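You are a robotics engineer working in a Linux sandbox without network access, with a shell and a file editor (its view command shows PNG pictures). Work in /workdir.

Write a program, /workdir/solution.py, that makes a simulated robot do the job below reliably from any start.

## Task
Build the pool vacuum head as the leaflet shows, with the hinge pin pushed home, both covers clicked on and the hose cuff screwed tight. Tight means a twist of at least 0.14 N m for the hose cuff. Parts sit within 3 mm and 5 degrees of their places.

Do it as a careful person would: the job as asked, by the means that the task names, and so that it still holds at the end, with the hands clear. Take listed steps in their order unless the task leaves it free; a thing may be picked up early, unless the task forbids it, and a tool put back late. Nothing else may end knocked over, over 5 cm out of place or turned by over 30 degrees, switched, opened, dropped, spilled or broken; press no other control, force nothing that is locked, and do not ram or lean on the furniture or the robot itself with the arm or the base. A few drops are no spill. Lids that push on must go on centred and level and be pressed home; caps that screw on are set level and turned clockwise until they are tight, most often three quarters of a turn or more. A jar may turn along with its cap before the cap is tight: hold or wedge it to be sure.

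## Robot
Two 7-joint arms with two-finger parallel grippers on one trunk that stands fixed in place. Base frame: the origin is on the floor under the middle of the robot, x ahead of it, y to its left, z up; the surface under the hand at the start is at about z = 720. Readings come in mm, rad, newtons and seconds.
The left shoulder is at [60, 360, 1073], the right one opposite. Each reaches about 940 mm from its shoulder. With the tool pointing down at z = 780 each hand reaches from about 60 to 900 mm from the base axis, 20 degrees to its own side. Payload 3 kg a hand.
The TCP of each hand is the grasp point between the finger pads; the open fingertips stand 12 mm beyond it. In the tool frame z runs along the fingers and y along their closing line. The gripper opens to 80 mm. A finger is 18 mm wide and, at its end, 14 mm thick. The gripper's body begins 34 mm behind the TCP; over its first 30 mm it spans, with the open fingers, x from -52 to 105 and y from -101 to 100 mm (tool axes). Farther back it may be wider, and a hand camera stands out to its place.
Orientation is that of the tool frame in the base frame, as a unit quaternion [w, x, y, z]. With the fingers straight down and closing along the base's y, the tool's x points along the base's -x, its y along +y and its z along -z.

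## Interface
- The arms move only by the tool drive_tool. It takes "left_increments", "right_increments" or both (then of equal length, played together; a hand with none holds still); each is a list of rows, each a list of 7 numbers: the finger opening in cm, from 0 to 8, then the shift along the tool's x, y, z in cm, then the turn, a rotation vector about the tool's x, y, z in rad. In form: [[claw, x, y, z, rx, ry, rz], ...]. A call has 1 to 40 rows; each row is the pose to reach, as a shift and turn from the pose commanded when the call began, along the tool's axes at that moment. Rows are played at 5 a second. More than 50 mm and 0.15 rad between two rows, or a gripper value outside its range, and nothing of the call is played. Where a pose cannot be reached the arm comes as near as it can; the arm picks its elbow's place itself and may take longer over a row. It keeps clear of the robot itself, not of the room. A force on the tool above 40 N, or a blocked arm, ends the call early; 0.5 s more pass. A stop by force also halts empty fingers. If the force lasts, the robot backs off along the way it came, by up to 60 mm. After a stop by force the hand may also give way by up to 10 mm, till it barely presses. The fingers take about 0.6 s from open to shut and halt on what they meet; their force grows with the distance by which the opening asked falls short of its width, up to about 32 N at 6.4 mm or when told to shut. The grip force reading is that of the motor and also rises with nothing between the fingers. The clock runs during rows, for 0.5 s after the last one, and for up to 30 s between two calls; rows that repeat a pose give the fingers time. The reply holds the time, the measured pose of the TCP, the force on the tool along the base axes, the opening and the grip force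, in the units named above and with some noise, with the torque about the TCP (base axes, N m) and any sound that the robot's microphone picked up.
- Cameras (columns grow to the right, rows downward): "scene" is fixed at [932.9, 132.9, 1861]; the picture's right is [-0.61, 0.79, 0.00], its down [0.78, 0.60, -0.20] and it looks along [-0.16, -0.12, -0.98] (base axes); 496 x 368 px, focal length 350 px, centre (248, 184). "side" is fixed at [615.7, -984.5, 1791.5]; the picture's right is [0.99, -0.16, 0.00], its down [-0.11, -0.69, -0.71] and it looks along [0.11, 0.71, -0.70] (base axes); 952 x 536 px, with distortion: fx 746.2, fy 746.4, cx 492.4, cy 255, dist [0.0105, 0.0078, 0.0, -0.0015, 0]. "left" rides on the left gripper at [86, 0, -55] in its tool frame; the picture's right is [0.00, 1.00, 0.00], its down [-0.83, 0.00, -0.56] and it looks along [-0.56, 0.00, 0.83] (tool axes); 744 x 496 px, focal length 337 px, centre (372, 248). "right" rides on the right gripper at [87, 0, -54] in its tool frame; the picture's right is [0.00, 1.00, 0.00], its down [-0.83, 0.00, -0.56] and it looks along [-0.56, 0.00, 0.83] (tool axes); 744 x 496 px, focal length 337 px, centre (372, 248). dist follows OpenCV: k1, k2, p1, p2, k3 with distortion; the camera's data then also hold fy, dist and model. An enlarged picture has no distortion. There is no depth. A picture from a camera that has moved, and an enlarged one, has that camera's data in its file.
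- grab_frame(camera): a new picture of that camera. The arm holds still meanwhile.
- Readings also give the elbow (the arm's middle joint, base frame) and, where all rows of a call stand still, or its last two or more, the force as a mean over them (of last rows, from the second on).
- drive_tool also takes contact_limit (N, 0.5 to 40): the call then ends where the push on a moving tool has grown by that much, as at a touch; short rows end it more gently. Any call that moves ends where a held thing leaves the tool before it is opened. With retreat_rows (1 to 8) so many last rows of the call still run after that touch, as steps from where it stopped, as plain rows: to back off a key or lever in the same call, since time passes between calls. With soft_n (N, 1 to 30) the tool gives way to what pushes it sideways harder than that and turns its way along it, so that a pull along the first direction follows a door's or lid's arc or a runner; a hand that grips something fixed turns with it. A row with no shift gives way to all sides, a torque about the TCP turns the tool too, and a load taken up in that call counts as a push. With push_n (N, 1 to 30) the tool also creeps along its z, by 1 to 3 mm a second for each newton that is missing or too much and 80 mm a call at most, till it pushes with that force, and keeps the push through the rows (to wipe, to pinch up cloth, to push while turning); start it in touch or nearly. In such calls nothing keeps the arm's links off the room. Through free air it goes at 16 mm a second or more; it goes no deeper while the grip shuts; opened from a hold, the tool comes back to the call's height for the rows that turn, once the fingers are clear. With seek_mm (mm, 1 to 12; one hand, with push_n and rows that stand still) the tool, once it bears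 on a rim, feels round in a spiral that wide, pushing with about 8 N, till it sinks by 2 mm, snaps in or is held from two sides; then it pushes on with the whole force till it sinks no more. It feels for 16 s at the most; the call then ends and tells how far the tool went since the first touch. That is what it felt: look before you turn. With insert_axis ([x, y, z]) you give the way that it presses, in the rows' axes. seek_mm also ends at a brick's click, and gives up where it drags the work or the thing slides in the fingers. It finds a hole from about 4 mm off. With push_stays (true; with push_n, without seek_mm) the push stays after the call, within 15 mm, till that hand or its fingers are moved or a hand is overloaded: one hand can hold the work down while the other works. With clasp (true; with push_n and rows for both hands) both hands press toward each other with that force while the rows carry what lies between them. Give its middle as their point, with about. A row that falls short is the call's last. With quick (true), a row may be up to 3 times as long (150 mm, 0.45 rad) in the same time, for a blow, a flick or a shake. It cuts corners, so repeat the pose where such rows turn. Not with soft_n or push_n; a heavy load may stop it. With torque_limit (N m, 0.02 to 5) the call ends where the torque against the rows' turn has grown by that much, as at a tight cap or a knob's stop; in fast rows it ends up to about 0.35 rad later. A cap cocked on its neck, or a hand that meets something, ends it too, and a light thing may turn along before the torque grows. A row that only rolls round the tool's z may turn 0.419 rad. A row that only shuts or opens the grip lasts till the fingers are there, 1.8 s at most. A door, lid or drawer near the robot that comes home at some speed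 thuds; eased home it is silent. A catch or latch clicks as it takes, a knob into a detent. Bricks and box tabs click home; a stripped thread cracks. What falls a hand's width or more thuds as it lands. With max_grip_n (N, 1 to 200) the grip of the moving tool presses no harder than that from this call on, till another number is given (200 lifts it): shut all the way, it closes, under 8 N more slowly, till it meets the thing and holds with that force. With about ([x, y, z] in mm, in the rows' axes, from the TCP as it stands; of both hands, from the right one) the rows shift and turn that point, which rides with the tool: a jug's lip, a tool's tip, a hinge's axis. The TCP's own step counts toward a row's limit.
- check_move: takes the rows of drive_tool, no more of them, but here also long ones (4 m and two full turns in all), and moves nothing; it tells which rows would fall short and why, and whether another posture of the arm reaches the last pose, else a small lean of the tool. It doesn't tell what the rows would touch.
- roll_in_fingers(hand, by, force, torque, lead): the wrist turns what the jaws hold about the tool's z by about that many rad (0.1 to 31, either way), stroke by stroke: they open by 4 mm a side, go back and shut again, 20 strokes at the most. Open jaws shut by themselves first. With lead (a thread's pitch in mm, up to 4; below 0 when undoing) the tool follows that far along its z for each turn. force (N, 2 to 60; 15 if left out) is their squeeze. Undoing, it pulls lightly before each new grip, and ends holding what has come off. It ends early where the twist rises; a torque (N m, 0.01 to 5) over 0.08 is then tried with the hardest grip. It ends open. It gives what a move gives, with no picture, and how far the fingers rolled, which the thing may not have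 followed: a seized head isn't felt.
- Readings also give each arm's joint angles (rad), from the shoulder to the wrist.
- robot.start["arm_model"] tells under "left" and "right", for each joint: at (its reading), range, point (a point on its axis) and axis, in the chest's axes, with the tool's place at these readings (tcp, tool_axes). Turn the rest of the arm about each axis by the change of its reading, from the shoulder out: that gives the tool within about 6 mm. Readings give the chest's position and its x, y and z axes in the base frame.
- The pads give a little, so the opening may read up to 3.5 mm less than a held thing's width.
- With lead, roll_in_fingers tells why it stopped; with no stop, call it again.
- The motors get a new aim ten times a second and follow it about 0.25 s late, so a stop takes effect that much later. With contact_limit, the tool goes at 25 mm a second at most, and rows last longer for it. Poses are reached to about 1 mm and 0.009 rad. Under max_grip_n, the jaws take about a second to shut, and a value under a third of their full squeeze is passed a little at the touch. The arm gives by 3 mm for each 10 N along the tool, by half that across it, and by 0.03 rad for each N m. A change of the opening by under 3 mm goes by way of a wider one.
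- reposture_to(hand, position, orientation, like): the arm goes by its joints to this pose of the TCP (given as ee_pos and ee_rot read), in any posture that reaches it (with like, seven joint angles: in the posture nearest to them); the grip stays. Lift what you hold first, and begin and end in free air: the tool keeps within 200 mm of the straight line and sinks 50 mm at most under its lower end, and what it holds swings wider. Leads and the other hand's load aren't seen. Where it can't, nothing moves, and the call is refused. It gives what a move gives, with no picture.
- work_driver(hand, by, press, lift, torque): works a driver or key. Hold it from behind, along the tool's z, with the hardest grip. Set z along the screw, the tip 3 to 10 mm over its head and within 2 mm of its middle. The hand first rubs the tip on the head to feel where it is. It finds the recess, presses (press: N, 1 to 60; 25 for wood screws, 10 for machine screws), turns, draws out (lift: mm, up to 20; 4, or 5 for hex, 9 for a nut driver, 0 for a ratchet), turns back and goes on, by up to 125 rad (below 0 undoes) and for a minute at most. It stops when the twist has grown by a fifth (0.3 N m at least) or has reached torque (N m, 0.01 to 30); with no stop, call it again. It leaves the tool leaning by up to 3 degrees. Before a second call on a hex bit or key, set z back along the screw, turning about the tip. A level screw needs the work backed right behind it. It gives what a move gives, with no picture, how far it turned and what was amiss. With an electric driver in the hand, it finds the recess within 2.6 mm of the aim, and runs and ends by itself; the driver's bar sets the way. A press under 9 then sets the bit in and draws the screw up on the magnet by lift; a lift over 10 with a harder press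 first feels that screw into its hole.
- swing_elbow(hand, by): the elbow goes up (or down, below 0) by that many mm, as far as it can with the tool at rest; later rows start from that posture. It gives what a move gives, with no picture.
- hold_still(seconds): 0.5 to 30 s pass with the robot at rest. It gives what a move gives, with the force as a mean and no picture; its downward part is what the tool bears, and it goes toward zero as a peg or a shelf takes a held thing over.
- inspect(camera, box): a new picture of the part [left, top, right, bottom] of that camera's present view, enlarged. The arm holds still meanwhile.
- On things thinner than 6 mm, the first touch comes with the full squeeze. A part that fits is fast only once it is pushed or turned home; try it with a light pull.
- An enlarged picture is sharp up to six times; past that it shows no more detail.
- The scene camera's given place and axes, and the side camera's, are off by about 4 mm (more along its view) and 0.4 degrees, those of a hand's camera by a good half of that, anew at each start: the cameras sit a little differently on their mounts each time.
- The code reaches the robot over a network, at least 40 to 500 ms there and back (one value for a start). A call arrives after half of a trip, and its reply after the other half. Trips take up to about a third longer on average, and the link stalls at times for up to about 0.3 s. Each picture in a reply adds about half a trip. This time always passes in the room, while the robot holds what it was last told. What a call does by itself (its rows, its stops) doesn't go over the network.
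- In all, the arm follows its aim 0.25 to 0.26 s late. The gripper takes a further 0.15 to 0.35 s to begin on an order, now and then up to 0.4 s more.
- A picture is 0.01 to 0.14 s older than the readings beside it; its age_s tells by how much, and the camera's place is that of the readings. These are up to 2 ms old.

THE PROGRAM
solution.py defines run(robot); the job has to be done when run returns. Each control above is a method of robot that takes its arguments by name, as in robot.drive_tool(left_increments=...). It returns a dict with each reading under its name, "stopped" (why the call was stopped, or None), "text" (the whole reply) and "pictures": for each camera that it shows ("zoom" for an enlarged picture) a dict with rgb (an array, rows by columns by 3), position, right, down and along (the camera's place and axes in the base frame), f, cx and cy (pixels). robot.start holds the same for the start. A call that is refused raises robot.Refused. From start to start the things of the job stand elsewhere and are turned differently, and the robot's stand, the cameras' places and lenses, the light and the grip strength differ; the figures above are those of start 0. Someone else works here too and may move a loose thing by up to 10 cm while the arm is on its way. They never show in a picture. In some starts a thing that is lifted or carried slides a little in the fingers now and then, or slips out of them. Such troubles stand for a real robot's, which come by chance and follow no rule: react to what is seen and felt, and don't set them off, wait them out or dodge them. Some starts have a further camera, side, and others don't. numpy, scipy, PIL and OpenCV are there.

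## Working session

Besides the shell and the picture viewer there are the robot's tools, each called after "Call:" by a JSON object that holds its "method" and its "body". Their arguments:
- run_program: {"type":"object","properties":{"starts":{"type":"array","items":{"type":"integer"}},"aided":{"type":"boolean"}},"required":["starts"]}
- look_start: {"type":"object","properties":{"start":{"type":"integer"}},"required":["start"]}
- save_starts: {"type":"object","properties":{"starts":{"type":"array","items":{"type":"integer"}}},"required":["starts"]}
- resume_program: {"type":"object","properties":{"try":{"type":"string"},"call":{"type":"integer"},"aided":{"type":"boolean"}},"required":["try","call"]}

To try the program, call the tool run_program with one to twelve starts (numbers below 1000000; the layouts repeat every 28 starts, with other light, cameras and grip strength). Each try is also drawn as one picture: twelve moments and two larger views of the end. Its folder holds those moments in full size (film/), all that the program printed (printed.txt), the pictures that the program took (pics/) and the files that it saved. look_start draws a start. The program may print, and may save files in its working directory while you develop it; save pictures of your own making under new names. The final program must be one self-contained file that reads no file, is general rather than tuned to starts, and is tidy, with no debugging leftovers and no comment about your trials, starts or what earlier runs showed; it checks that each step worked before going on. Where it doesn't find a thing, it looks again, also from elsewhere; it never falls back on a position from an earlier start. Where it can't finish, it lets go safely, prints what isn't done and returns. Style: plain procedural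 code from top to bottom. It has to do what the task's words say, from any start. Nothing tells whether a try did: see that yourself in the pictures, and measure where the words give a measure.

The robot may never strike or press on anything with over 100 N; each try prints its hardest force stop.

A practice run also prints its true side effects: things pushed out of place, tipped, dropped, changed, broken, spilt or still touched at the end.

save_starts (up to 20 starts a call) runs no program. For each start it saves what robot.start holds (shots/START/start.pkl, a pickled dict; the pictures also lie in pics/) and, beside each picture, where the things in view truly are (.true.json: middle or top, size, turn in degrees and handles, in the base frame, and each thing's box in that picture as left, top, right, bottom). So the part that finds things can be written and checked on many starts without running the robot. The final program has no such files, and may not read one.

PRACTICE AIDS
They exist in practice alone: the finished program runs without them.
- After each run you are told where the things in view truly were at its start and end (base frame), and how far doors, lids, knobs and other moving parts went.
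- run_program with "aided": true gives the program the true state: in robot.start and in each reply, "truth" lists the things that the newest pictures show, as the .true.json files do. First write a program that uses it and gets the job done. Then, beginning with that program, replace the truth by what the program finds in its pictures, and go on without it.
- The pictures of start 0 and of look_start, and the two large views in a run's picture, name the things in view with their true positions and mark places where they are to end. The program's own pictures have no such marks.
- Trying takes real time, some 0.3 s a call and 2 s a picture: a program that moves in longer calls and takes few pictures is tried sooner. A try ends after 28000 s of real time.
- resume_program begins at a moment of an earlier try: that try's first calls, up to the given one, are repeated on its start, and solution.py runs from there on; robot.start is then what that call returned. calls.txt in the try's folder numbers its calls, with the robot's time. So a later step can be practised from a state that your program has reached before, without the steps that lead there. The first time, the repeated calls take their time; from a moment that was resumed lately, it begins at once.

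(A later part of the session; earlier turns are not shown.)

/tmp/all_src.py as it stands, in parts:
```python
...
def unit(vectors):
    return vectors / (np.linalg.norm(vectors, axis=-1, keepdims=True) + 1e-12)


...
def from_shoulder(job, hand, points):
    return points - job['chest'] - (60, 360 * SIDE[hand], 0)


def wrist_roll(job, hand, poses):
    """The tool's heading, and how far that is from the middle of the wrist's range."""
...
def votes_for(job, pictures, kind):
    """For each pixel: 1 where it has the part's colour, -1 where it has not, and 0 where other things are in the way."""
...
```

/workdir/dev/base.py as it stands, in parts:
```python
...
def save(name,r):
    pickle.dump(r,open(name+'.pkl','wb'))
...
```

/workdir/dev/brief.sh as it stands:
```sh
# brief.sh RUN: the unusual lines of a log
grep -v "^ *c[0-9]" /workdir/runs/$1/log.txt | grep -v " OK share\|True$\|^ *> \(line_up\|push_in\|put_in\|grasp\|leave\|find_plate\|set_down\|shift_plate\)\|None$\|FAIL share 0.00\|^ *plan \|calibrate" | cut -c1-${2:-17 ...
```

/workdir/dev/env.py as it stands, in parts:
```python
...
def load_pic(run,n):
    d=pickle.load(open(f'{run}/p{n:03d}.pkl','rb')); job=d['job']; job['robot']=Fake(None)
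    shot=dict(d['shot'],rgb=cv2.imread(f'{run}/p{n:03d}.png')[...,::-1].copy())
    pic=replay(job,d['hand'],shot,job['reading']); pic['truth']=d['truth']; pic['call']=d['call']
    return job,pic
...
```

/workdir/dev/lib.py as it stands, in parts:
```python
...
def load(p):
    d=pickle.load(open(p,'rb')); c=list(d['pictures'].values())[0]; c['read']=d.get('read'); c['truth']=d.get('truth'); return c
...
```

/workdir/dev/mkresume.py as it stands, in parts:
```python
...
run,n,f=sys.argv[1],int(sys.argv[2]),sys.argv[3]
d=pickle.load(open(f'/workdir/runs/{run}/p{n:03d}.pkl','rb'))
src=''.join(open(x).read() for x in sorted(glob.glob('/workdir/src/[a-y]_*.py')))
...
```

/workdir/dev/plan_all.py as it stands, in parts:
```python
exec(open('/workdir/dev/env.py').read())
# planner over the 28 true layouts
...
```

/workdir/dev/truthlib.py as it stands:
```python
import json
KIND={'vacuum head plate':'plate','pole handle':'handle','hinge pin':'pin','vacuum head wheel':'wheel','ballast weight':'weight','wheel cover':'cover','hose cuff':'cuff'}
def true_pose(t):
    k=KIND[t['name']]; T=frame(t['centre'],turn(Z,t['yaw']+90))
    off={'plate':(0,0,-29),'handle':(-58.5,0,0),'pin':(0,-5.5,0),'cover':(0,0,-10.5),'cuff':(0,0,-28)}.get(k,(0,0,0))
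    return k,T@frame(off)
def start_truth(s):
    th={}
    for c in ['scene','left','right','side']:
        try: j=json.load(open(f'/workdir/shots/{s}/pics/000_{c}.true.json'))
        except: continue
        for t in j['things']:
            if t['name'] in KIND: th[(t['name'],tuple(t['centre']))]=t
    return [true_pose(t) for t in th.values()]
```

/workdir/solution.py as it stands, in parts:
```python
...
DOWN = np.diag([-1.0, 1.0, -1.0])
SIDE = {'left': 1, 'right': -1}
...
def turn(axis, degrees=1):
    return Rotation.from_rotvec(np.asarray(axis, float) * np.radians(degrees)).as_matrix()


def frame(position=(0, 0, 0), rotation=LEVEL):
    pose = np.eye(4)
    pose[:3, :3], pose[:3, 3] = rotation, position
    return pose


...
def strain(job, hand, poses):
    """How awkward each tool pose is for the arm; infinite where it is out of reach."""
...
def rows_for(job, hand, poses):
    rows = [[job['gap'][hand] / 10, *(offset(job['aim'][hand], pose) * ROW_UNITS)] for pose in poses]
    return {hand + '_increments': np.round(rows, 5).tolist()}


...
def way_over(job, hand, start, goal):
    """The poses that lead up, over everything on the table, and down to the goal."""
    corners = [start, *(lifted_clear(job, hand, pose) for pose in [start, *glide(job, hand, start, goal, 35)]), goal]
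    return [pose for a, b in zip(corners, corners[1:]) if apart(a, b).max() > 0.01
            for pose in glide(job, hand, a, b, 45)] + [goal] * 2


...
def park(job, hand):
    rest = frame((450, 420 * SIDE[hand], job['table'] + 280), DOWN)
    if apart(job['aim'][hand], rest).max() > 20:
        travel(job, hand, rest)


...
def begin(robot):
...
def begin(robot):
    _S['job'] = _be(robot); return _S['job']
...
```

View /workdir/m0.png

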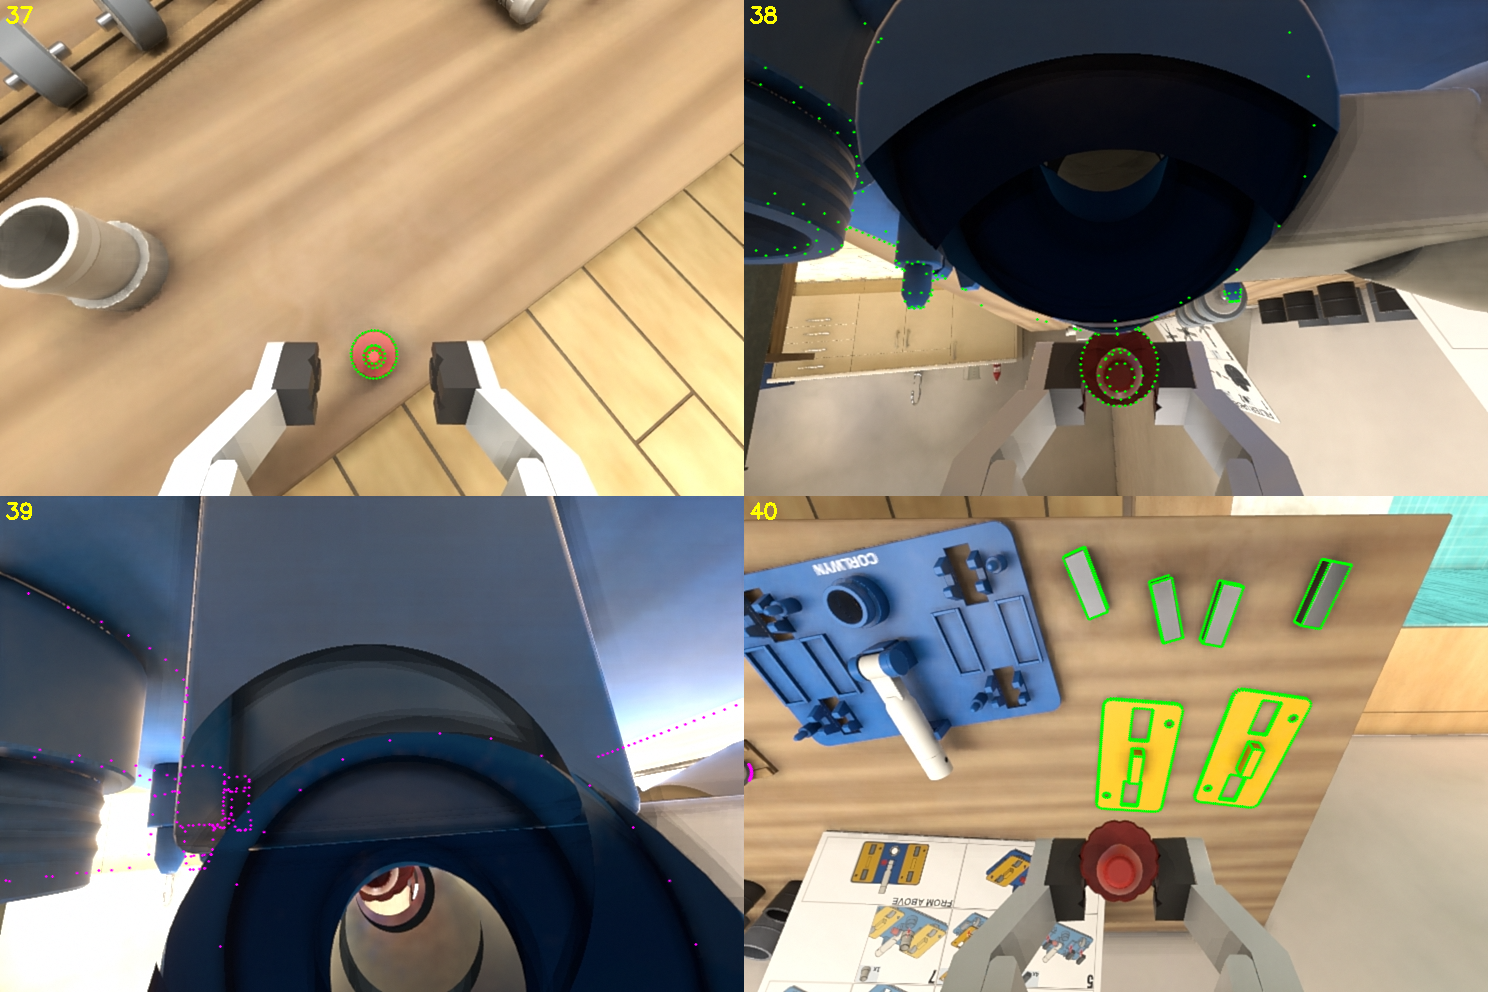

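```bash
cd /workdir && cat dev/env.py; awk '/INJECT drop cuff/{f=1} f{print; n++} n>40{exit}' runs/025_start3/log.txt | grep -v "^ *c[0-9]" | cut -c1-150 | head -14
```

```text
import pickle,time,json,sys,glob,os
from PIL import Image
SRC=''.join(open(f).read() for f in sorted(glob.glob('/workdir/src/[a-y]_*.py')))
exec(compile(SRC,'/tmp/all_src.py','exec')); open('/tmp/all_src.py','w').write(SRC)
exec(open('/workdir/dev/truthlib.py').read())
np.set_printoptions(suppress=True,precision=2,linewidth=200)
def given(shot): return frame(shot['position'],Rotation.from_matrix(np.c_[shot['right'],shot['down'],shot['along']]).as_matrix())
class Fake:
    def __init__(s,start): s.start=start
    def grab_frame(s,camera): return {'pictures':{camera:s.shot}}
def replay(job,hand,shot,read):
    job['robot'].shot=shot; job['reading']=read; p=take_picture(job,hand); p['rgb']=shot['rgb']; return p
def draw(pic,things,scale=2,colors=None):
    im=cv2.resize(np.ascontiguousarray(pic['rgb']),None,fx=scale,fy=scale,interpolation=cv2.INTER_CUBIC)
    for i,t in enumerate(things):
        pts,_=visible_edges(pic,t['kind'],t['pose'],t.get('others',[]))
        c=t.get('c',(0,255,0))
        for u,v in ((project(pic,carry(t['pose'],pts))+0.5)*scale-0.5): cv2.circle(im,(int(u*8+.5),int(v*8+.5)),6,c,-1,cv2.LINE_AA,3)
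        if 'label' in t and len(pts):
            u,v=project(pic,carry(t['pose'],SHAPES[t['kind']]['middle']))*scale; cv2.putText(im,t['label'],(int(u),int(v)),0,.45,(255,255,0),1,cv2.LINE_AA)
    return im
def err(kind,pose,truths):
    best=None
    m=SHAPES[kind]['middle']
    for k,T in truths:
        if k!=kind: continue
        d=carry(pose,m)-carry(T,m)
        if kind in AXES: a=np.degrees(np.arccos(min(1,abs((pose[:3,:3]@AXES[kind])@(T[:3,:3]@AXES[kind])))))
        else: a=min(apart(pose@t,T)[1] for t in TWINS[kind])
        if best is None or np.linalg.norm(d)<np.linalg.norm(best[0]): best=(d,a)
    return best
def load_pic(run,n):
    d=pickle.load(open(f'{run}/p{n:03d}.pkl','rb')); job=d['job']; job['robot']=Fake(None)
    shot=dict(d['shot'],rgb=cv2.imread(f'{run}/p{n:03d}.png')[...,::-1].copy())
    pic=replay(job,d['hand'],shot,job['reading']); pic['truth']=d['truth']; pic['call']=d['call']
    return job,pic
def fits(run): return pickle.load(open(f'{run}/fits.pkl','rb'))
    INJECT drop cuff [-12.3  19.3  20. ]
  < put_in False
  > give_up 
    > set_down 
    < set_down None
    > survey 
      p[144] plate table OK share 0.66* col 0.95 moved [ 0.4 -1.  -0.  -0.1  0.  -0.1]  true_err [ 1.2 -1.7  0.2]
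      > find_tumbled cuff [947.  260.  736.5]
      < find_tumbled False [146, 147] 0.30/0.23/0.32/0.25/0.33/0.24/0.27/0.33* [925.6 236.8 773.2 -86.2 104.   11.5] true_err [311.  564.4  11.5] 12s
      > find_tumbled cuff [947.  200.  736.5]
      < find_tumbled True [148] 0.38/0.46*/0.19/0.28/0.26/0.27/0.32/0.31 [952.9 232.3 753.1 -98.7  13.9  20.8] true_err [322.9 571.8   6.7] 6s
      > inspect 
        p[149, 150, 151] plate table OK share 0.68* col 0.83 moved [-1.3  1.8  0.1  0.  -0.  -0.2]  true_err [-0.1  0.1  0.3]
        p[149, 150, 151] cover plate OK share 0.72* col 0.93 moved [-0.6  0.3  1.2  0.3 -0.1 -0.1] place [ -0.3 -99.9  33. ] true_err [-0.4  0.3  1.1]
```

```bash
cd /workdir && cat > dev/v1.py <<'E'
exec(open('/workdir/dev/env.py').read())
run='/workdir/runs/'+sys.argv[1]; kind=sys.argv[2]; ims=[]
for n in map(int,sys.argv[3:]):
    job,pic=load_pic(run,n)
    v=votes_for(job,[pic],kind)[0]
    ims.append(np.hstack([pic['rgb'],np.repeat(((v+1)*127).astype(np.uint8)[...,None],3,2)]))
Image.fromarray(np.vstack(ims)).save('/workdir/m0.png')
E
python dev/v1.py 025_start3 cuff 144 145
```

```text
(no output)
```

View /workdir/m0.png

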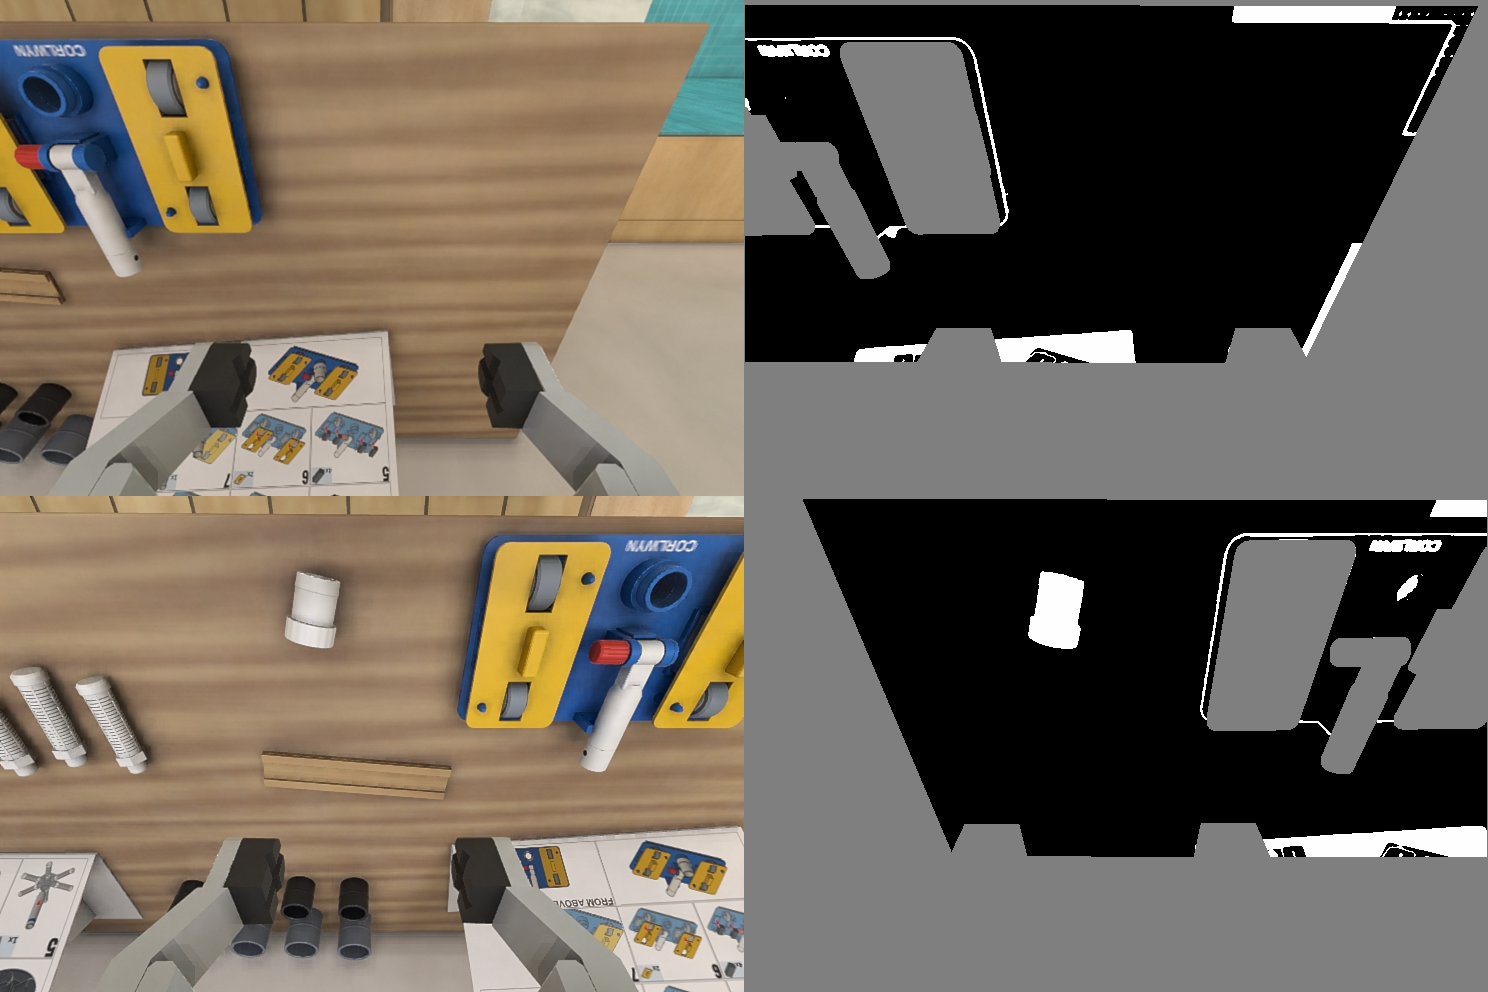

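```bash
cd /workdir && (cat src/[a-y]_*.py; cat <<'E'

def run(robot):
    import pickle
    job = begin(robot); rng = np.random.default_rng(1); out = []
    for hand in SIDE: park(job, hand)
    for i in range(1500):
        hand = 'right' if i % 2 else 'left'
        p = np.array([rng.uniform(590, 860), rng.uniform(-130, 450) * SIDE[hand], rng.uniform(735, 800)])
        a = rng.uniform(0, 360); lean = rng.uniform(10, 65)
        R = turn(turn(Z, a) @ X, lean) @ turn(Z, a + rng.choice([0, 180]) + rng.normal() * 15) @ DOWN
        pose = frame(p, R)
        if strain(job, hand, pose) == np.inf: continue
        poses = way_over(job, hand, job['aim'][hand], pose)[::-1][1::2][::-1]
        try: text = robot.check_move(**rows_for(job, hand, poses))['text']
        except robot.Refused as e: text = 'refused ' + str(e)
        out.append((hand, pose, len(poses), text))
    pickle.dump((job['chest'], out), open('reach.pkl', 'wb'))
    print(len(out), sum('short' in o[3] for o in out))
E
) > solution.py; grep -h "< calibrate" runs/02[35]*/log.txt | cut -c1-60 | head -16;  grep -h "< find_tumbled True" runs/02[2345]*/log.txt | grep -o "[0-9.]*\*" | sort | head -12 | tr '\n' ' '
```

```text
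< calibrate (True, np.float64(0.78), np.float64(720.06594810
< calibrate (True, np.float64(0.82), np.float64(720.62737265
< calibrate (True, np.float64(0.82), np.float64(719.72854157
< calibrate (True, np.float64(0.71), np.float64(720.40869502
< calibrate (True, np.float64(0.83), np.float64(720.19768836
< calibrate (True, np.float64(0.84), np.float64(720.65043818
< calibrate (True, np.float64(0.78), np.float64(720.13425937
< calibrate (True, np.float64(0.83), np.float64(720.35587933
< calibrate (True, np.float64(0.74), np.float64(720.11682023
< calibrate (True, np.float64(0.76), np.float64(719.83799810
< calibrate (True, np.float64(0.78), np.float64(719.94228179
< calibrate (True, np.float64(0.81), np.float64(720.47687080
< calibrate (True, np.float64(0.77), np.float64(719.74544837
< calibrate (True, np.float64(0.71), np.float64(720.02212735
< calibrate (True, np.float64(0.73), np.float64(719.80772198
< calibrate (True, np.float64(0.75), np.float64(719.61263397
0.46* 0.66* 0.69* 0.69* 0.70* 0.70* 0.71* 0.71* 0.71* 0.72* 0.72* 0.72* 
```

Call:
{"method": "run_program", "body": {"starts": [0], "aided": true}}

```text
start 0: the program ran to its end; ended at 152 s after 818 calls; force stops 0; side effects: none; picture: runs/026_start0/film.png
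truly, at the start (base frame, mm): vacuum head plate middle [746.0, 52.0, 749.0], turned -75.0 degrees; pole handle middle [704.0, -162.0, 733.0], turned -80.0 degrees; hinge pin middle [592.0, -199.0, 730.0], turned -103.0 degrees; vacuum head wheel middle [831.0, -213.0, 748.0], turned -77.0 degrees; ballast weight middle [641.0, 452.0, 728.0], turned -118.0 degrees; vacuum head wheel middle [844.0, -271.0, 748.0], turned -77.0 degrees; ballast weight middle [674.0, 377.0, 728.0], turned -92.0 degrees; vacuum head wheel middle [855.0, -330.0, 748.0], turned -77.0 degrees; ballast weight middle [618.0, 330.0, 728.0], turned -69.0 degrees; vacuum head wheel middle [871.0, -388.0, 748.0], turned -77.0 degrees; ballast weight middle [641.0, 261.0, 728.0], turned -62.0 degrees; wheel cover middle [883.0, 405.0, 730.0], turned -93.0 degrees; wheel cover middle [815.0, 290.0, 730.0], turned -90.0 degrees; hose cuff middle [699.0, -285.0, 748.0], turned -81.0 degrees; wheel rest middle [850.0, -301.0, 725.0], turned -77.0 degrees
truly, at the end (base frame, mm): vacuum head plate middle [746.0, 52.0, 749.0], turned -75.0 degrees; pole handle middle [704.0, -162.0, 733.0], turned -80.0 degrees; hinge pin middle [592.0, -199.0, 730.0], turned -103.0 degrees; vacuum head wheel middle [831.0, -213.0, 748.0], turned -77.0 degrees; ballast weight middle [641.0, 452.0, 728.0], turned -118.0 degrees; vacuum head wheel middle [844.0, -271.0, 748.0], turned -77.0 degrees; ballast weight middle [674.0, 377.0, 728.0], turned -92.0 degrees; vacuum head wheel middle [855.0, -330.0, 748.0], turned -77.0 degrees; ballast weight middle [618.0, 330.0, 728.0], turned -69.0 degrees; vacuum head wheel middle [871.0, -388.0, 748.0], turned -77.0 degrees; ballast weight middle [641.0, 261.0, 728.0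], turned -62.0 degrees; wheel cover middle [883.0, 405.0, 730.0], turned -93.0 degrees; wheel cover middle [815.0, 290.0, 730.0], turned -90.0 degrees; hose cuff middle [699.0, -285.0, 748.0], turned -81.0 degrees; slotted lateral middle [761.0, -552.0, 734.0], turned -87.0 degrees; slotted lateral middle [751.0, -618.0, 734.0], turned -92.0 degrees
816 75
```

```bash
cd /workdir && cat > dev/reach.py <<'E'
exec(open('/workdir/dev/env.py').read())
import collections, re
chest,out=pickle.load(open('/workdir/runs/026_start0/reach.pkl','rb')); job={'chest':chest}
print(collections.Counter(re.sub(r'[0-9.]+ (mm|rad)|row \d+','',o[3])[:110] for o in out).most_common(14))
im=np.full((700,700,3),255,np.uint8)
for hand,pose,n,text in out:
    way=unit(from_shoulder(job,hand,pose[:3,3])*(1,1,0)); z=pose[:3,2]
    lean=np.degrees(np.arccos(-z[2])); d=unit(z*(1,1,0))
    o,s=lean*(d@way), lean*(np.cross(way,d)[2])*SIDE[hand]
    c=(0,160,0) if 'short' not in text else (0,0,255) if 'stretched' in text else (255,0,0)
    cv2.circle(im,(int(350+5*s),int(350-5*o)),3 if c[1] else 5,c,-1)
for r in (15,30,45,60): cv2.circle(im,(350,350),5*r,(150,150,150),1)
Image.fromarray(im).save('/workdir/m0.png')
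E
python dev/reach.py
```

```text
[('every row is in reach', 741), ('right hand would fall short: , 17, 18 (: joint 2, 7 at its end (1 is at the shoulder); short by  and ; another', 7), ('right hand would fall short: , 16 (: joint 7 at its end (1 is at the shoulder); short by  and ; another postur', 4), ('left hand would fall short: , 16 (: joint 2, 7 at its end (1 is at the shoulder); short by  and ; another post', 3), ('left hand would fall short: , 17, 18 (: joint 2, 7 at its end (1 is at the shoulder); short by  and ; another ', 3), ('right hand would fall short: , 18, 19, 20 (: joint 7 at its end (1 is at the shoulder); short by  and ; anothe', 3), ('left hand would fall short: , 18 (: joint 7 at its end (1 is at the shoulder); short by  and ; another posture', 2), ('right hand would fall short: , 19, 20 (: joint 7 at its end (1 is at the shoulder); short by  and ; another po', 2), ('right hand would fall short: , 19, 20 (: joint 2, 7 at its end (1 is at the shoulder); short by  and ; another', 2), ('right hand would fall short: , 18, 19, 20 (: joint 2, 7 at its end (1 is at the shoulder); short by  and ; ano', 2), ('left hand would fall short: , 19, 20 (: the arm is stretched; short by  and ; another posture of the arm reach', 2), ('right hand would fall short: , 18, 19 (: joint 7 at its end (1 is at the shoulder); short by  and ; another po', 2), ('left hand would fall short: , 17, 18 (: joint 7 at its end (1 is at the shoulder); short by  and ; another pos', 2), ('right hand would fall short: , 17 (: joint 7 at its end (1 is at the shoulder); short by  and ; another postur', 2)]
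```

View /workdir/m0.png

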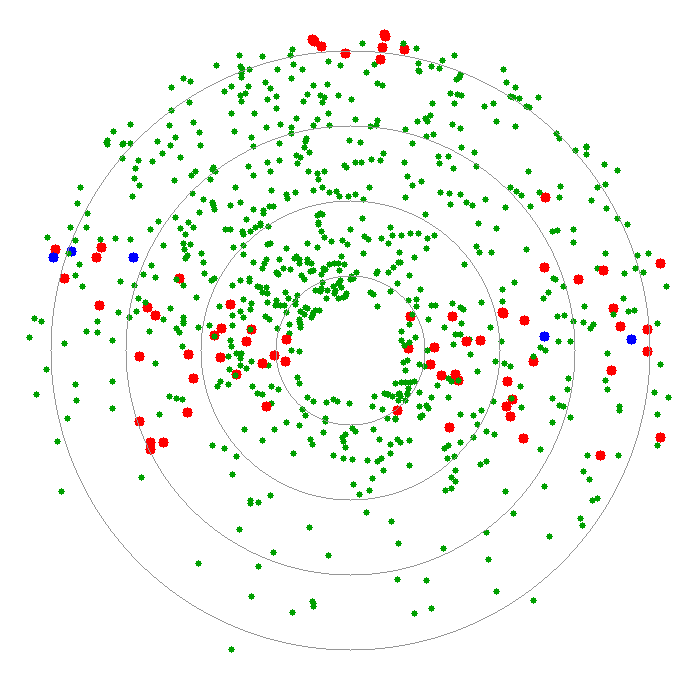

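```bash
cd /workdir && cat >> dev/reach.py <<'E'
im=np.full((700,1300,3),255,np.uint8)
for hand,pose,n,text in out:
    way=unit(from_shoulder(job,hand,pose[:3,3])*(1,1,0)); z=pose[:3,2]
    lean=np.degrees(np.arccos(-z[2])); d=unit(z*(1,1,0))
    o,s=lean*(d@way), lean*(np.cross(way,d)[2])*SIDE[hand]
    roll=wrist_roll(job,hand,pose)[1]*SIDE[hand]
    c=(0,160,0) if 'short' not in text else (0,0,255) if 'stretched' in text else (255,0,0) if ' 7 at' in text else (255,150,0)
    cv2.circle(im,(int(650+4*roll),int(350-5*s)),3 if c[1]==160 else 5,c,-1 if hand=='left' else 1)
for r in range(-150,151,30): cv2.line(im,(650+4*r,0),(650+4*r,700),(150,150,150),1); cv2.putText(im,str(r),(650+4*r,15),0,.5,(0,0,0))
for r in range(-60,61,20): cv2.line(im,(0,350-5*r),(1300,350-5*r),(150,150,150),1); cv2.putText(im,str(r),(0,350-5*r),0,.5,(0,0,0))
Image.fromarray(im).save('/workdir/m0.png')
E
python dev/reach.py >/dev/null
```

```text
(no output)
```

View /workdir/m0.png

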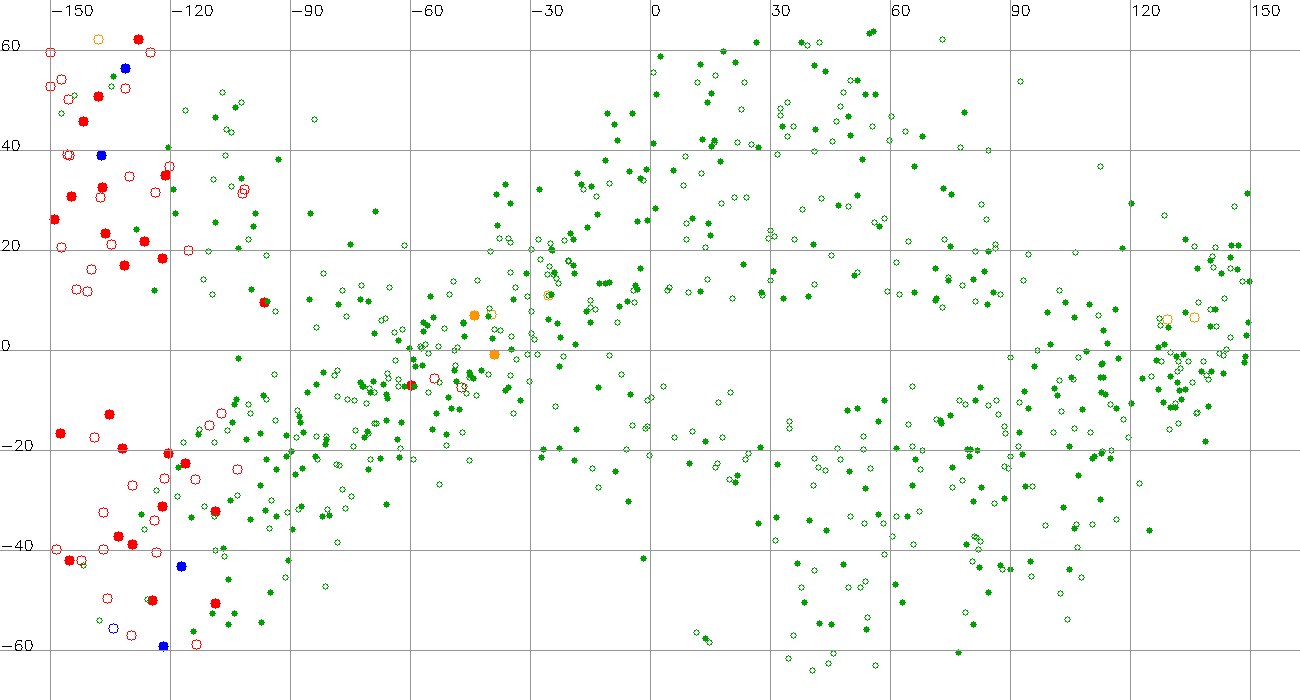

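```bash
cd /workdir && cat dev/plan_all.py; grep -h "plan \(pin\|weight\|cuff\)" runs/023*/log.txt runs/025_start[27]/log.txt | awk '{$1=$1};1' | sed 's/\[.*\] \(left\|right\)/\1/' | cut -c1-80 | sort | uniq -c | sort -k3,3 | head -70; awk '/install \(.weight., \(0, -69/{f=1} f{print; n++} n>36{exit}' runs/025_start3/log.txt | cut -c1-170
```

```text
exec(open('/workdir/dev/env.py').read())
# planner over the 28 true layouts
for s in (map(int,sys.argv[1:]) if sys.argv[1:] else range(28)):
    st=pickle.load(open(f'shots/{s}/start.pkl','rb')); job=begin(Fake(st)); t0=time.time()
    for k,T in start_truth(s):
        th=job['plate'] if k=='plate' else {'kind':k}
        th.update(on='table',place=T); job['things'].append(th)
    if lacking(job): print(s,'lacking',lacking(job)); continue
    job['rest'] = [(thing['kind'], thing['place']) for thing in job['things'] if thing['kind'] == 'wheel']
    out=[]
    def shift(key,force=False):
        path=plate_path(job); p=(len(path)>3 or force) and plan_move(job,job['plate'],path[-1],GRIPS[key])
        out.append('P%s%s'%(stance(path[-1]).round().astype(int).tolist(),p and '%s%.0f'%(p['hand'][0],p['cost'])))
        if p: job['plate']['place']=path[-1]
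        return bool(p)
    shift('plate')
    for kind,seats in SEATS.items():
        out.append('|'+kind[:2])
        for seat in seats:
            for attempt in range(6):
                spare=[t for t in job['things'] if t['kind']==kind and t['on']=='table']
                goal=job['plate']['place']@frame(seat+RELEASE[kind])
                plans=[p for t in spare if (p:=plan_move(job,t,goal,GRIPS[kind]))]
                if plans: break
                if not shift('plate' if kind in('handle','pin') else 'pinned plate'):
                    blocking = [other for other in loose_parts(job) if room_beside(plate_at(job, *HOME), carry(other['place'], SHAPES[other['kind']]['corners'])) < 30]
                    p = next((p for other in blocking + spare[:1] if (p := plan_aside(job, other, 0))), None)
                    out.append('ASIDE:%s'%(p and p['thing']['kind']))
                    if not p: break
                    p['thing']['place']=p['goal']
            if not plans: out.append('NONE'); spare[0].update(on='plate',place=frame(seat)); continue
            p=min(plans,key=lambda p:p['cost']); p['thing'].update(on='plate',place=frame(seat)); out.append('%s%.0f'%(p['hand'][0],p['cost']))
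        if kind=='pin': shift('pinned plate',True)
    print(s,' '.join(out),'%.0fs'%(time.time()-t0),flush=True)
      1 plan cuff left cost 17.8 grip [ 0. 0. -43. 0. -50. 0.]
      1 plan cuff right cost 0.2 grip [ 0. 0. -43. 0. 0. 0.]
      1 plan cuff right cost 0.5 grip [ 0. 0. -43. 0. 0. 0.]
      1 plan cuff right cost 15.4 grip [ -5.2 0. -12. 0. 60. 0. ]
      1 plan cuff right cost 20.8 grip [ 0. 0. -43. 0. -60. 0.]
      1 plan cuff right cost 29.6 grip [ 0. 0. -43. 0. -60. 0.]
      1 plan cuff right cost 30.7 grip [ 0. 0. -43. 0. -50. 0.]
      1 plan cuff right cost 36.9 grip [ 0. 0. -43. 0. -50. 0.]
      1 plan cuff right cost 6.9 grip [ 0. 0. -43. 0. -20. 0.]
      6 plan cuff right cost 0.0 grip [ 0. 0. -43. 0. 0. 0.]
      1 plan pin left cost 30.9 grip [ 0. -6.2 -6.9 31.3 -31.3 86. ]
      1 plan pin right cost 19.1 grip [ 0. -12. -9. 0. 0. -90.]
      1 plan pin right cost 2.9 grip [ 0. -12. -5. 0. 0. -90.]
      1 plan pin right cost 22.4 grip [ 0. 32.5 -7.8 23.5 -23.5 87.8]
      1 plan pin right cost 3.1 grip [ 0. -12. -7. 0. 0. -90.]
      1 plan pin right cost 3.7 grip [ 0. -12. -9. 0. 0. -90.]
      1 plan pin right cost 3.8 grip [ 0. -12. -5. 0. 0. -90.]
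      1 plan pin right cost 3.8 grip [ 0. -12. -7. 0. 0. -90.]
      1 plan pin right cost 3.8 grip [ 0. -12. -9. 0. 0. -90.]
      1 plan pin right cost 3.9 grip [ 0. -12. -9. 0. 0. -90.]
      1 plan pin right cost 4.2 grip [ 0. -12.9 -4.9 -7.9 -7.9 -89.8]
      1 plan pin right cost 4.4 grip [ 0. -12. -5. 0. 0. -90.]
      1 plan pin right cost 5.2 grip [ 0. -12. -9. 0. 0. -90.]
      1 plan pin right cost 5.6 grip [ 0. -12. -9. 0. 0. -90.]
      1 plan pin right cost 6.2 grip [ 0. -12. -9. 0. 0. -90.]
      1 plan pin right cost 7.1 grip [ 0. -12. -9. 0. 0. -90.]
      1 plan pin right cost 9.1 grip [ -0. -10.4 -8.9 7.9 7.9 -89.8]
      1 plan weight left cost 13.2 grip [ -0. 9.5 -5.5 46.7 46.7 -80.9]
      1 plan weight left cost 3.7 grip [ 0. 0. -11. 0. 0. 0.]
      1 plan weight left cost 3.8 grip [ 0. 0. -11. 0. 0. 0.]
      1 plan weight left cost 4.7 grip [ 0. 0. -11. 0. 0. 0.]
      1 plan weight left cost 5.0 grip [ -1. 0. -11. 0. 5. 0.]
      1 plan weight left cost 5.3 grip [ 1. 0. -11. 0. -5. 0.]
      1 plan weight left cost 5.6 grip [ 1. 0. -11. 0. -5. 0.]
      1 plan weight left cost 5.7 grip [ 0. 0. -11. 0. 0. -90.]
      1 plan weight left cost 5.7 grip [ 1. 0. -11. 0. -5. 0.]
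      1 plan weight left cost 6.1 grip [ 1. 0. -11. 0. -5. 0.]
      1 plan weight left cost 6.8 grip [ 1. 0. -11. 0. -5. 0.]
      2 plan weight left cost 3.3 grip [ 0. 0. -11. 0. 0. 0.]
      2 plan weight left cost 3.4 grip [ 0. 0. -11. 0. 0. 0.]
      2 plan weight left cost 3.6 grip [ 0. 0. -11. 0. 0. 0.]
      2 plan weight left cost 5.2 grip [ 1. 0. -11. 0. -5. 0.]
      2 plan weight left cost 5.8 grip [ 0. 0. -11. 0. 0. -90.]
      3 plan weight left cost 3.5 grip [ 0. 0. -11. 0. 0. 0.]
      3 plan weight left cost 5.6 grip [ 0. 0. -11. 0. 0. -90.]
> install ('weight', (0, -69, 22), 0, 'real 712 s')
  > grasp 
    plan weight [683.9 237.2 728.3] left cost 5.6 grip [  0.   0. -11.   0.   0. -90.]
    c282 t631 l 14 [683.8, 236.9, 827.6] gap 70.4 F [-0.1, -0.1, 0.2] Tz -0.01   
    p[92] weight table OK share 0.89* col 1.00 moved [-0.2  0.2 -0.  -0.  -0.   0.5]  true_err [ 1.7 -0.8  0.3]
    c284 t633 l 4 [684.1, 236.8, 758.6] gap 70.4 F [-0.5, 1.1, 0.2] Tz 0.0   
    p[93] weight table OK share 0.91* col 1.00 moved [ 0.  -0.1 -0.  -0.  -0.   0.1]  true_err [ 1.7 -0.9  0.2]
    c286 t635 l 3 [683.6, 237.4, 758.3] gap 70.4 F [-0.3, 0.0, 0.1] Tz 0.01   
    c287 t637 l 3 [684.2, 237.0, 738.0] gap 70.4 F [0.4, 0.2, -0.2] Tz 0.03 {'contact_limit': 5}  
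    c288 t639 l 4 [684.3, 237.0, 738.1] gap 55.7 F [0.3, -0.1, -0.8] Tz -0.02   
  < grasp True
  > put_in 
    c289 t641 l 5 [684.3, 237.1, 754.5] gap 55.7 F [-0.4, 0.2, -1.5] Tz 0.02   
    c290 t645 l 15 [659.6, -83.6, 780.8] gap 55.7 F [-0.3, -0.5, -1.0] Tz -0.01   
    > line_up 
      p[94] plate table OK share 0.85* col 0.89 moved [ 0.  -0.6  0.2 -0.  -0.   0.1]  true_err [ 0.7 -1.1  0.3]
      p[94] weight left OK share 0.78*/0.74/0.81 col 0.79 moved [ 0.6 -0.1 -0.2  0.  -0.1  0.1]  true_err [ 1.8 -1.7  0.8]
      c292 t648 l 3 [659.0, -83.2, 760.8] gap 55.7 F [-0.1, 0.0, -1.6] Tz 0.0 {'contact_limit': 4}  
      p[95] plate table OK share 0.90* col 0.88 moved [ 0.1  0.1 -0.  -0.  -0.  -0.1]  true_err [ 0.8 -1.   0.3]
      p[95] weight left OK share 0.78*/0.76/0.85 col 0.81 moved [ 0.6 -0.1 -0.2  0.  -0.   0. ]  true_err [ 1.3 -1.1  0.1]
      c294 t651 l 3 [659.8, -83.4, 761.3] gap 55.7 F [0.1, 1.3, -1.8] Tz 0.02 {'contact_limit': 4}  
    < line_up True
    > push_in 
      c295 t652 l 5 [660.5, -84.0, 758.3] gap 55.7 F [-0.3, 0.1, 0.3] Tz -0.02 {'contact_limit': 4} STOP  the force on the tool changed by as muc 
      p[96] plate table OK share 0.88* col 0.90 moved [ 0.  -0.1 -0.  -0.  -0.  -0. ]  true_err [ 0.8 -1.1  0.3]
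      p[96] weight left OK share 0.80*/0.78/0.79 col 0.78 moved [ 0.6 -0.2 -0.1  0.  -0.   0. ]  true_err [ 0.8 -0.9  0.4]
    < push_in False
    c297 t655 l 3 [659.3, -83.3, 761.2] gap 55.7 F [1.2, -0.2, -0.9] Tz -0.03   
    > line_up 
      p[97] plate table OK share 0.88* col 0.91 moved [-0.1  0.1 -0.1 -0.  -0.  -0. ]  true_err [ 0.7 -1.   0.2]
      p[97] weight left OK share 0.80*/0.80/0.83 col 0.81 moved [ 0.6 -0.1 -0.1  0.  -0.   0. ]  true_err [ 0.8 -1.2  0.2]
      c299 t658 l 3 [659.4, -83.3, 761.3] gap 55.7 F [0.7, 0.3, -1.5] Tz 0.01 {'contact_limit': 4}  
    < line_up True
    > push_in 
      c300 t659 l 5 [661.0, -84.4, 758.2] gap 55.7 F [0.8, 0.5, -0.1] Tz 0.02 {'contact_limit': 4} STOP  the force on the tool changed by as muc 
      p[98] plate table OK share 0.89* col 0.86 moved [-0.1 -0.1 -0.  -0.  -0.   0. ]  true_err [ 0.6 -1.   0.2]
      p[98] weight left OK share 0.78*/0.76/0.84 col 0.78 moved [ 0.6 -0.2 -0.1  0.  -0.   0. ]  true_err [ 1.1 -1.2  0.4]
```

```bash
cd /workdir && for r in 025_start2 025_start3 025_start7; do echo $r; awk '/> screw_tight/{f=1} f{print} /< screw_tight/{f=0}' runs/$r/log.txt | grep "push_n" | sed 's/.*\(gap [0-9.]*\).*Tz \([-0-9.]*\).*}\(.*\)/\2\3/' | cut -c1-22 | tr -s ' ' | tr '\n' '|'; echo; tail -9 runs/$r/log.txt | grep cuff | cut -c1-170; done; grep -c "failed\|FAIL" runs/025_start7/log.txt; sh dev/brief.sh 025_start7 150 | grep -v "inspect\|> survey\|< survey\|> install"
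```

```text
025_start2
-0.03 |0.04 |0.07 |0.07 |-0.18 STOP the torque|0.21 |0.24 |0.19 |0.52 |
  p[277, 278, 279] cuff plate OK share 0.80* col 1.00 moved [ 0.1 -0.2 -0.1  0.   0.2 -0. ] place [-51.9  -0.2  30.1] true_err [0.5 0.  0.2]
025_start3
-0.03 |-0.01 |0.0 |0.13 |-0.14 STOP the torque|0.21 |0.23 |0.25 |0.66 |
  p[496, 497, 498] cuff plate OK share 0.80* col 1.00 moved [-0.1 -0.   0.6 -0.1  0.1 -0. ] place [-52.1  -0.   30.8] true_err [ 0.2 -0.1  1. ]
025_start7
0.01 |-0.02 |0.03 |0.11 |-0.15 STOP the torque|0.2 |0.26 |0.23 |0.52 |
  p[172, 173, 174] cuff plate OK share 0.83* col 1.00 moved [-0.  -0.3  0.2 -0.1  0.1 -0. ] place [-52.   -0.2  31.2] true_err [ 0.6 -0.3  0.7]
16
    INJECT drop pin [  9.8 -15.9  20. ]
  < put_in False
  > give_up 
      > find_tumbled pin [ 682.8 -287.5  730. ]
      < find_tumbled True [26, 27, 28] 0.79/0.81*/0.34/0.32/0.51 [ 684.1 -292.5  729.5   19.1 -166.4    1.3] true_err [ 0.8 -0.2 -0.5] 15s
  < grasp False
    > find_tumbled pin [ 625.  -309.1  730. ]
    < find_tumbled True [36, 37, 38] 0.77/0.77/0.77*/0.39/0.40/0.76/0.28 [ 627.4 -313.7  729.9  -36.   168.     4.2] true_err [ 0.1  0.3 -0. ] 15s
    INJECT drop wheel [-33.2  -6.4  20. ]
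  < put_in False
  > give_up 
      > find_tumbled wheel [ 829.9 -400.   746.4]
      < find_tumbled True [56, 57, 58] 0.83*/0.82/0.83/0.84/0.25/0.30/0.26/0.84/0.82 [ 828.4 -399.7  748.     0.1   -0.     2.5] true_err [ 0.4  0.3 -
    INJECT drop weight [-0.1  1.9 20. ]
  < put_in False
  > give_up 
      > find_tumbled weight [619.7 461.3 727.4]
      < find_tumbled True [90, 91, 92] 0.53/0.64/0.66*/0.52/0.64/0.64/0.58/0.47 [619.2 458.  730.2  90.9  -8.3  -9.5] true_err [-0.8 -0.   0.2] 18s
  > make_way 
    < shift_plate False
      > find_tumbled weight [660.6 250.5 730.5]
      < find_tumbled True [116, 117, 118] 0.72*/0.47/0.58/0.70/0.56/0.48/0.46/0.55 [659.7 249.4 728.1   1.   -0.7 169.1] true_err [-1.3 -0.6  0.1] 13s
    < push_in False
    INJECT drop cuff [10.4  4.7 20. ]
  < put_in False
  > give_up 
      > find_tumbled cuff [ 748.4 -319.7  747.6]
      < find_tumbled True [147, 148, 149] 0.85/0.85*/0.35/0.34/0.85/0.36/0.85/0.39/0.29 [ 747.9 -319.7  720.3   -0.2    0.1  177. ] true_err [-0.2  0.
> screw_tight 
  < shift_plate False
```

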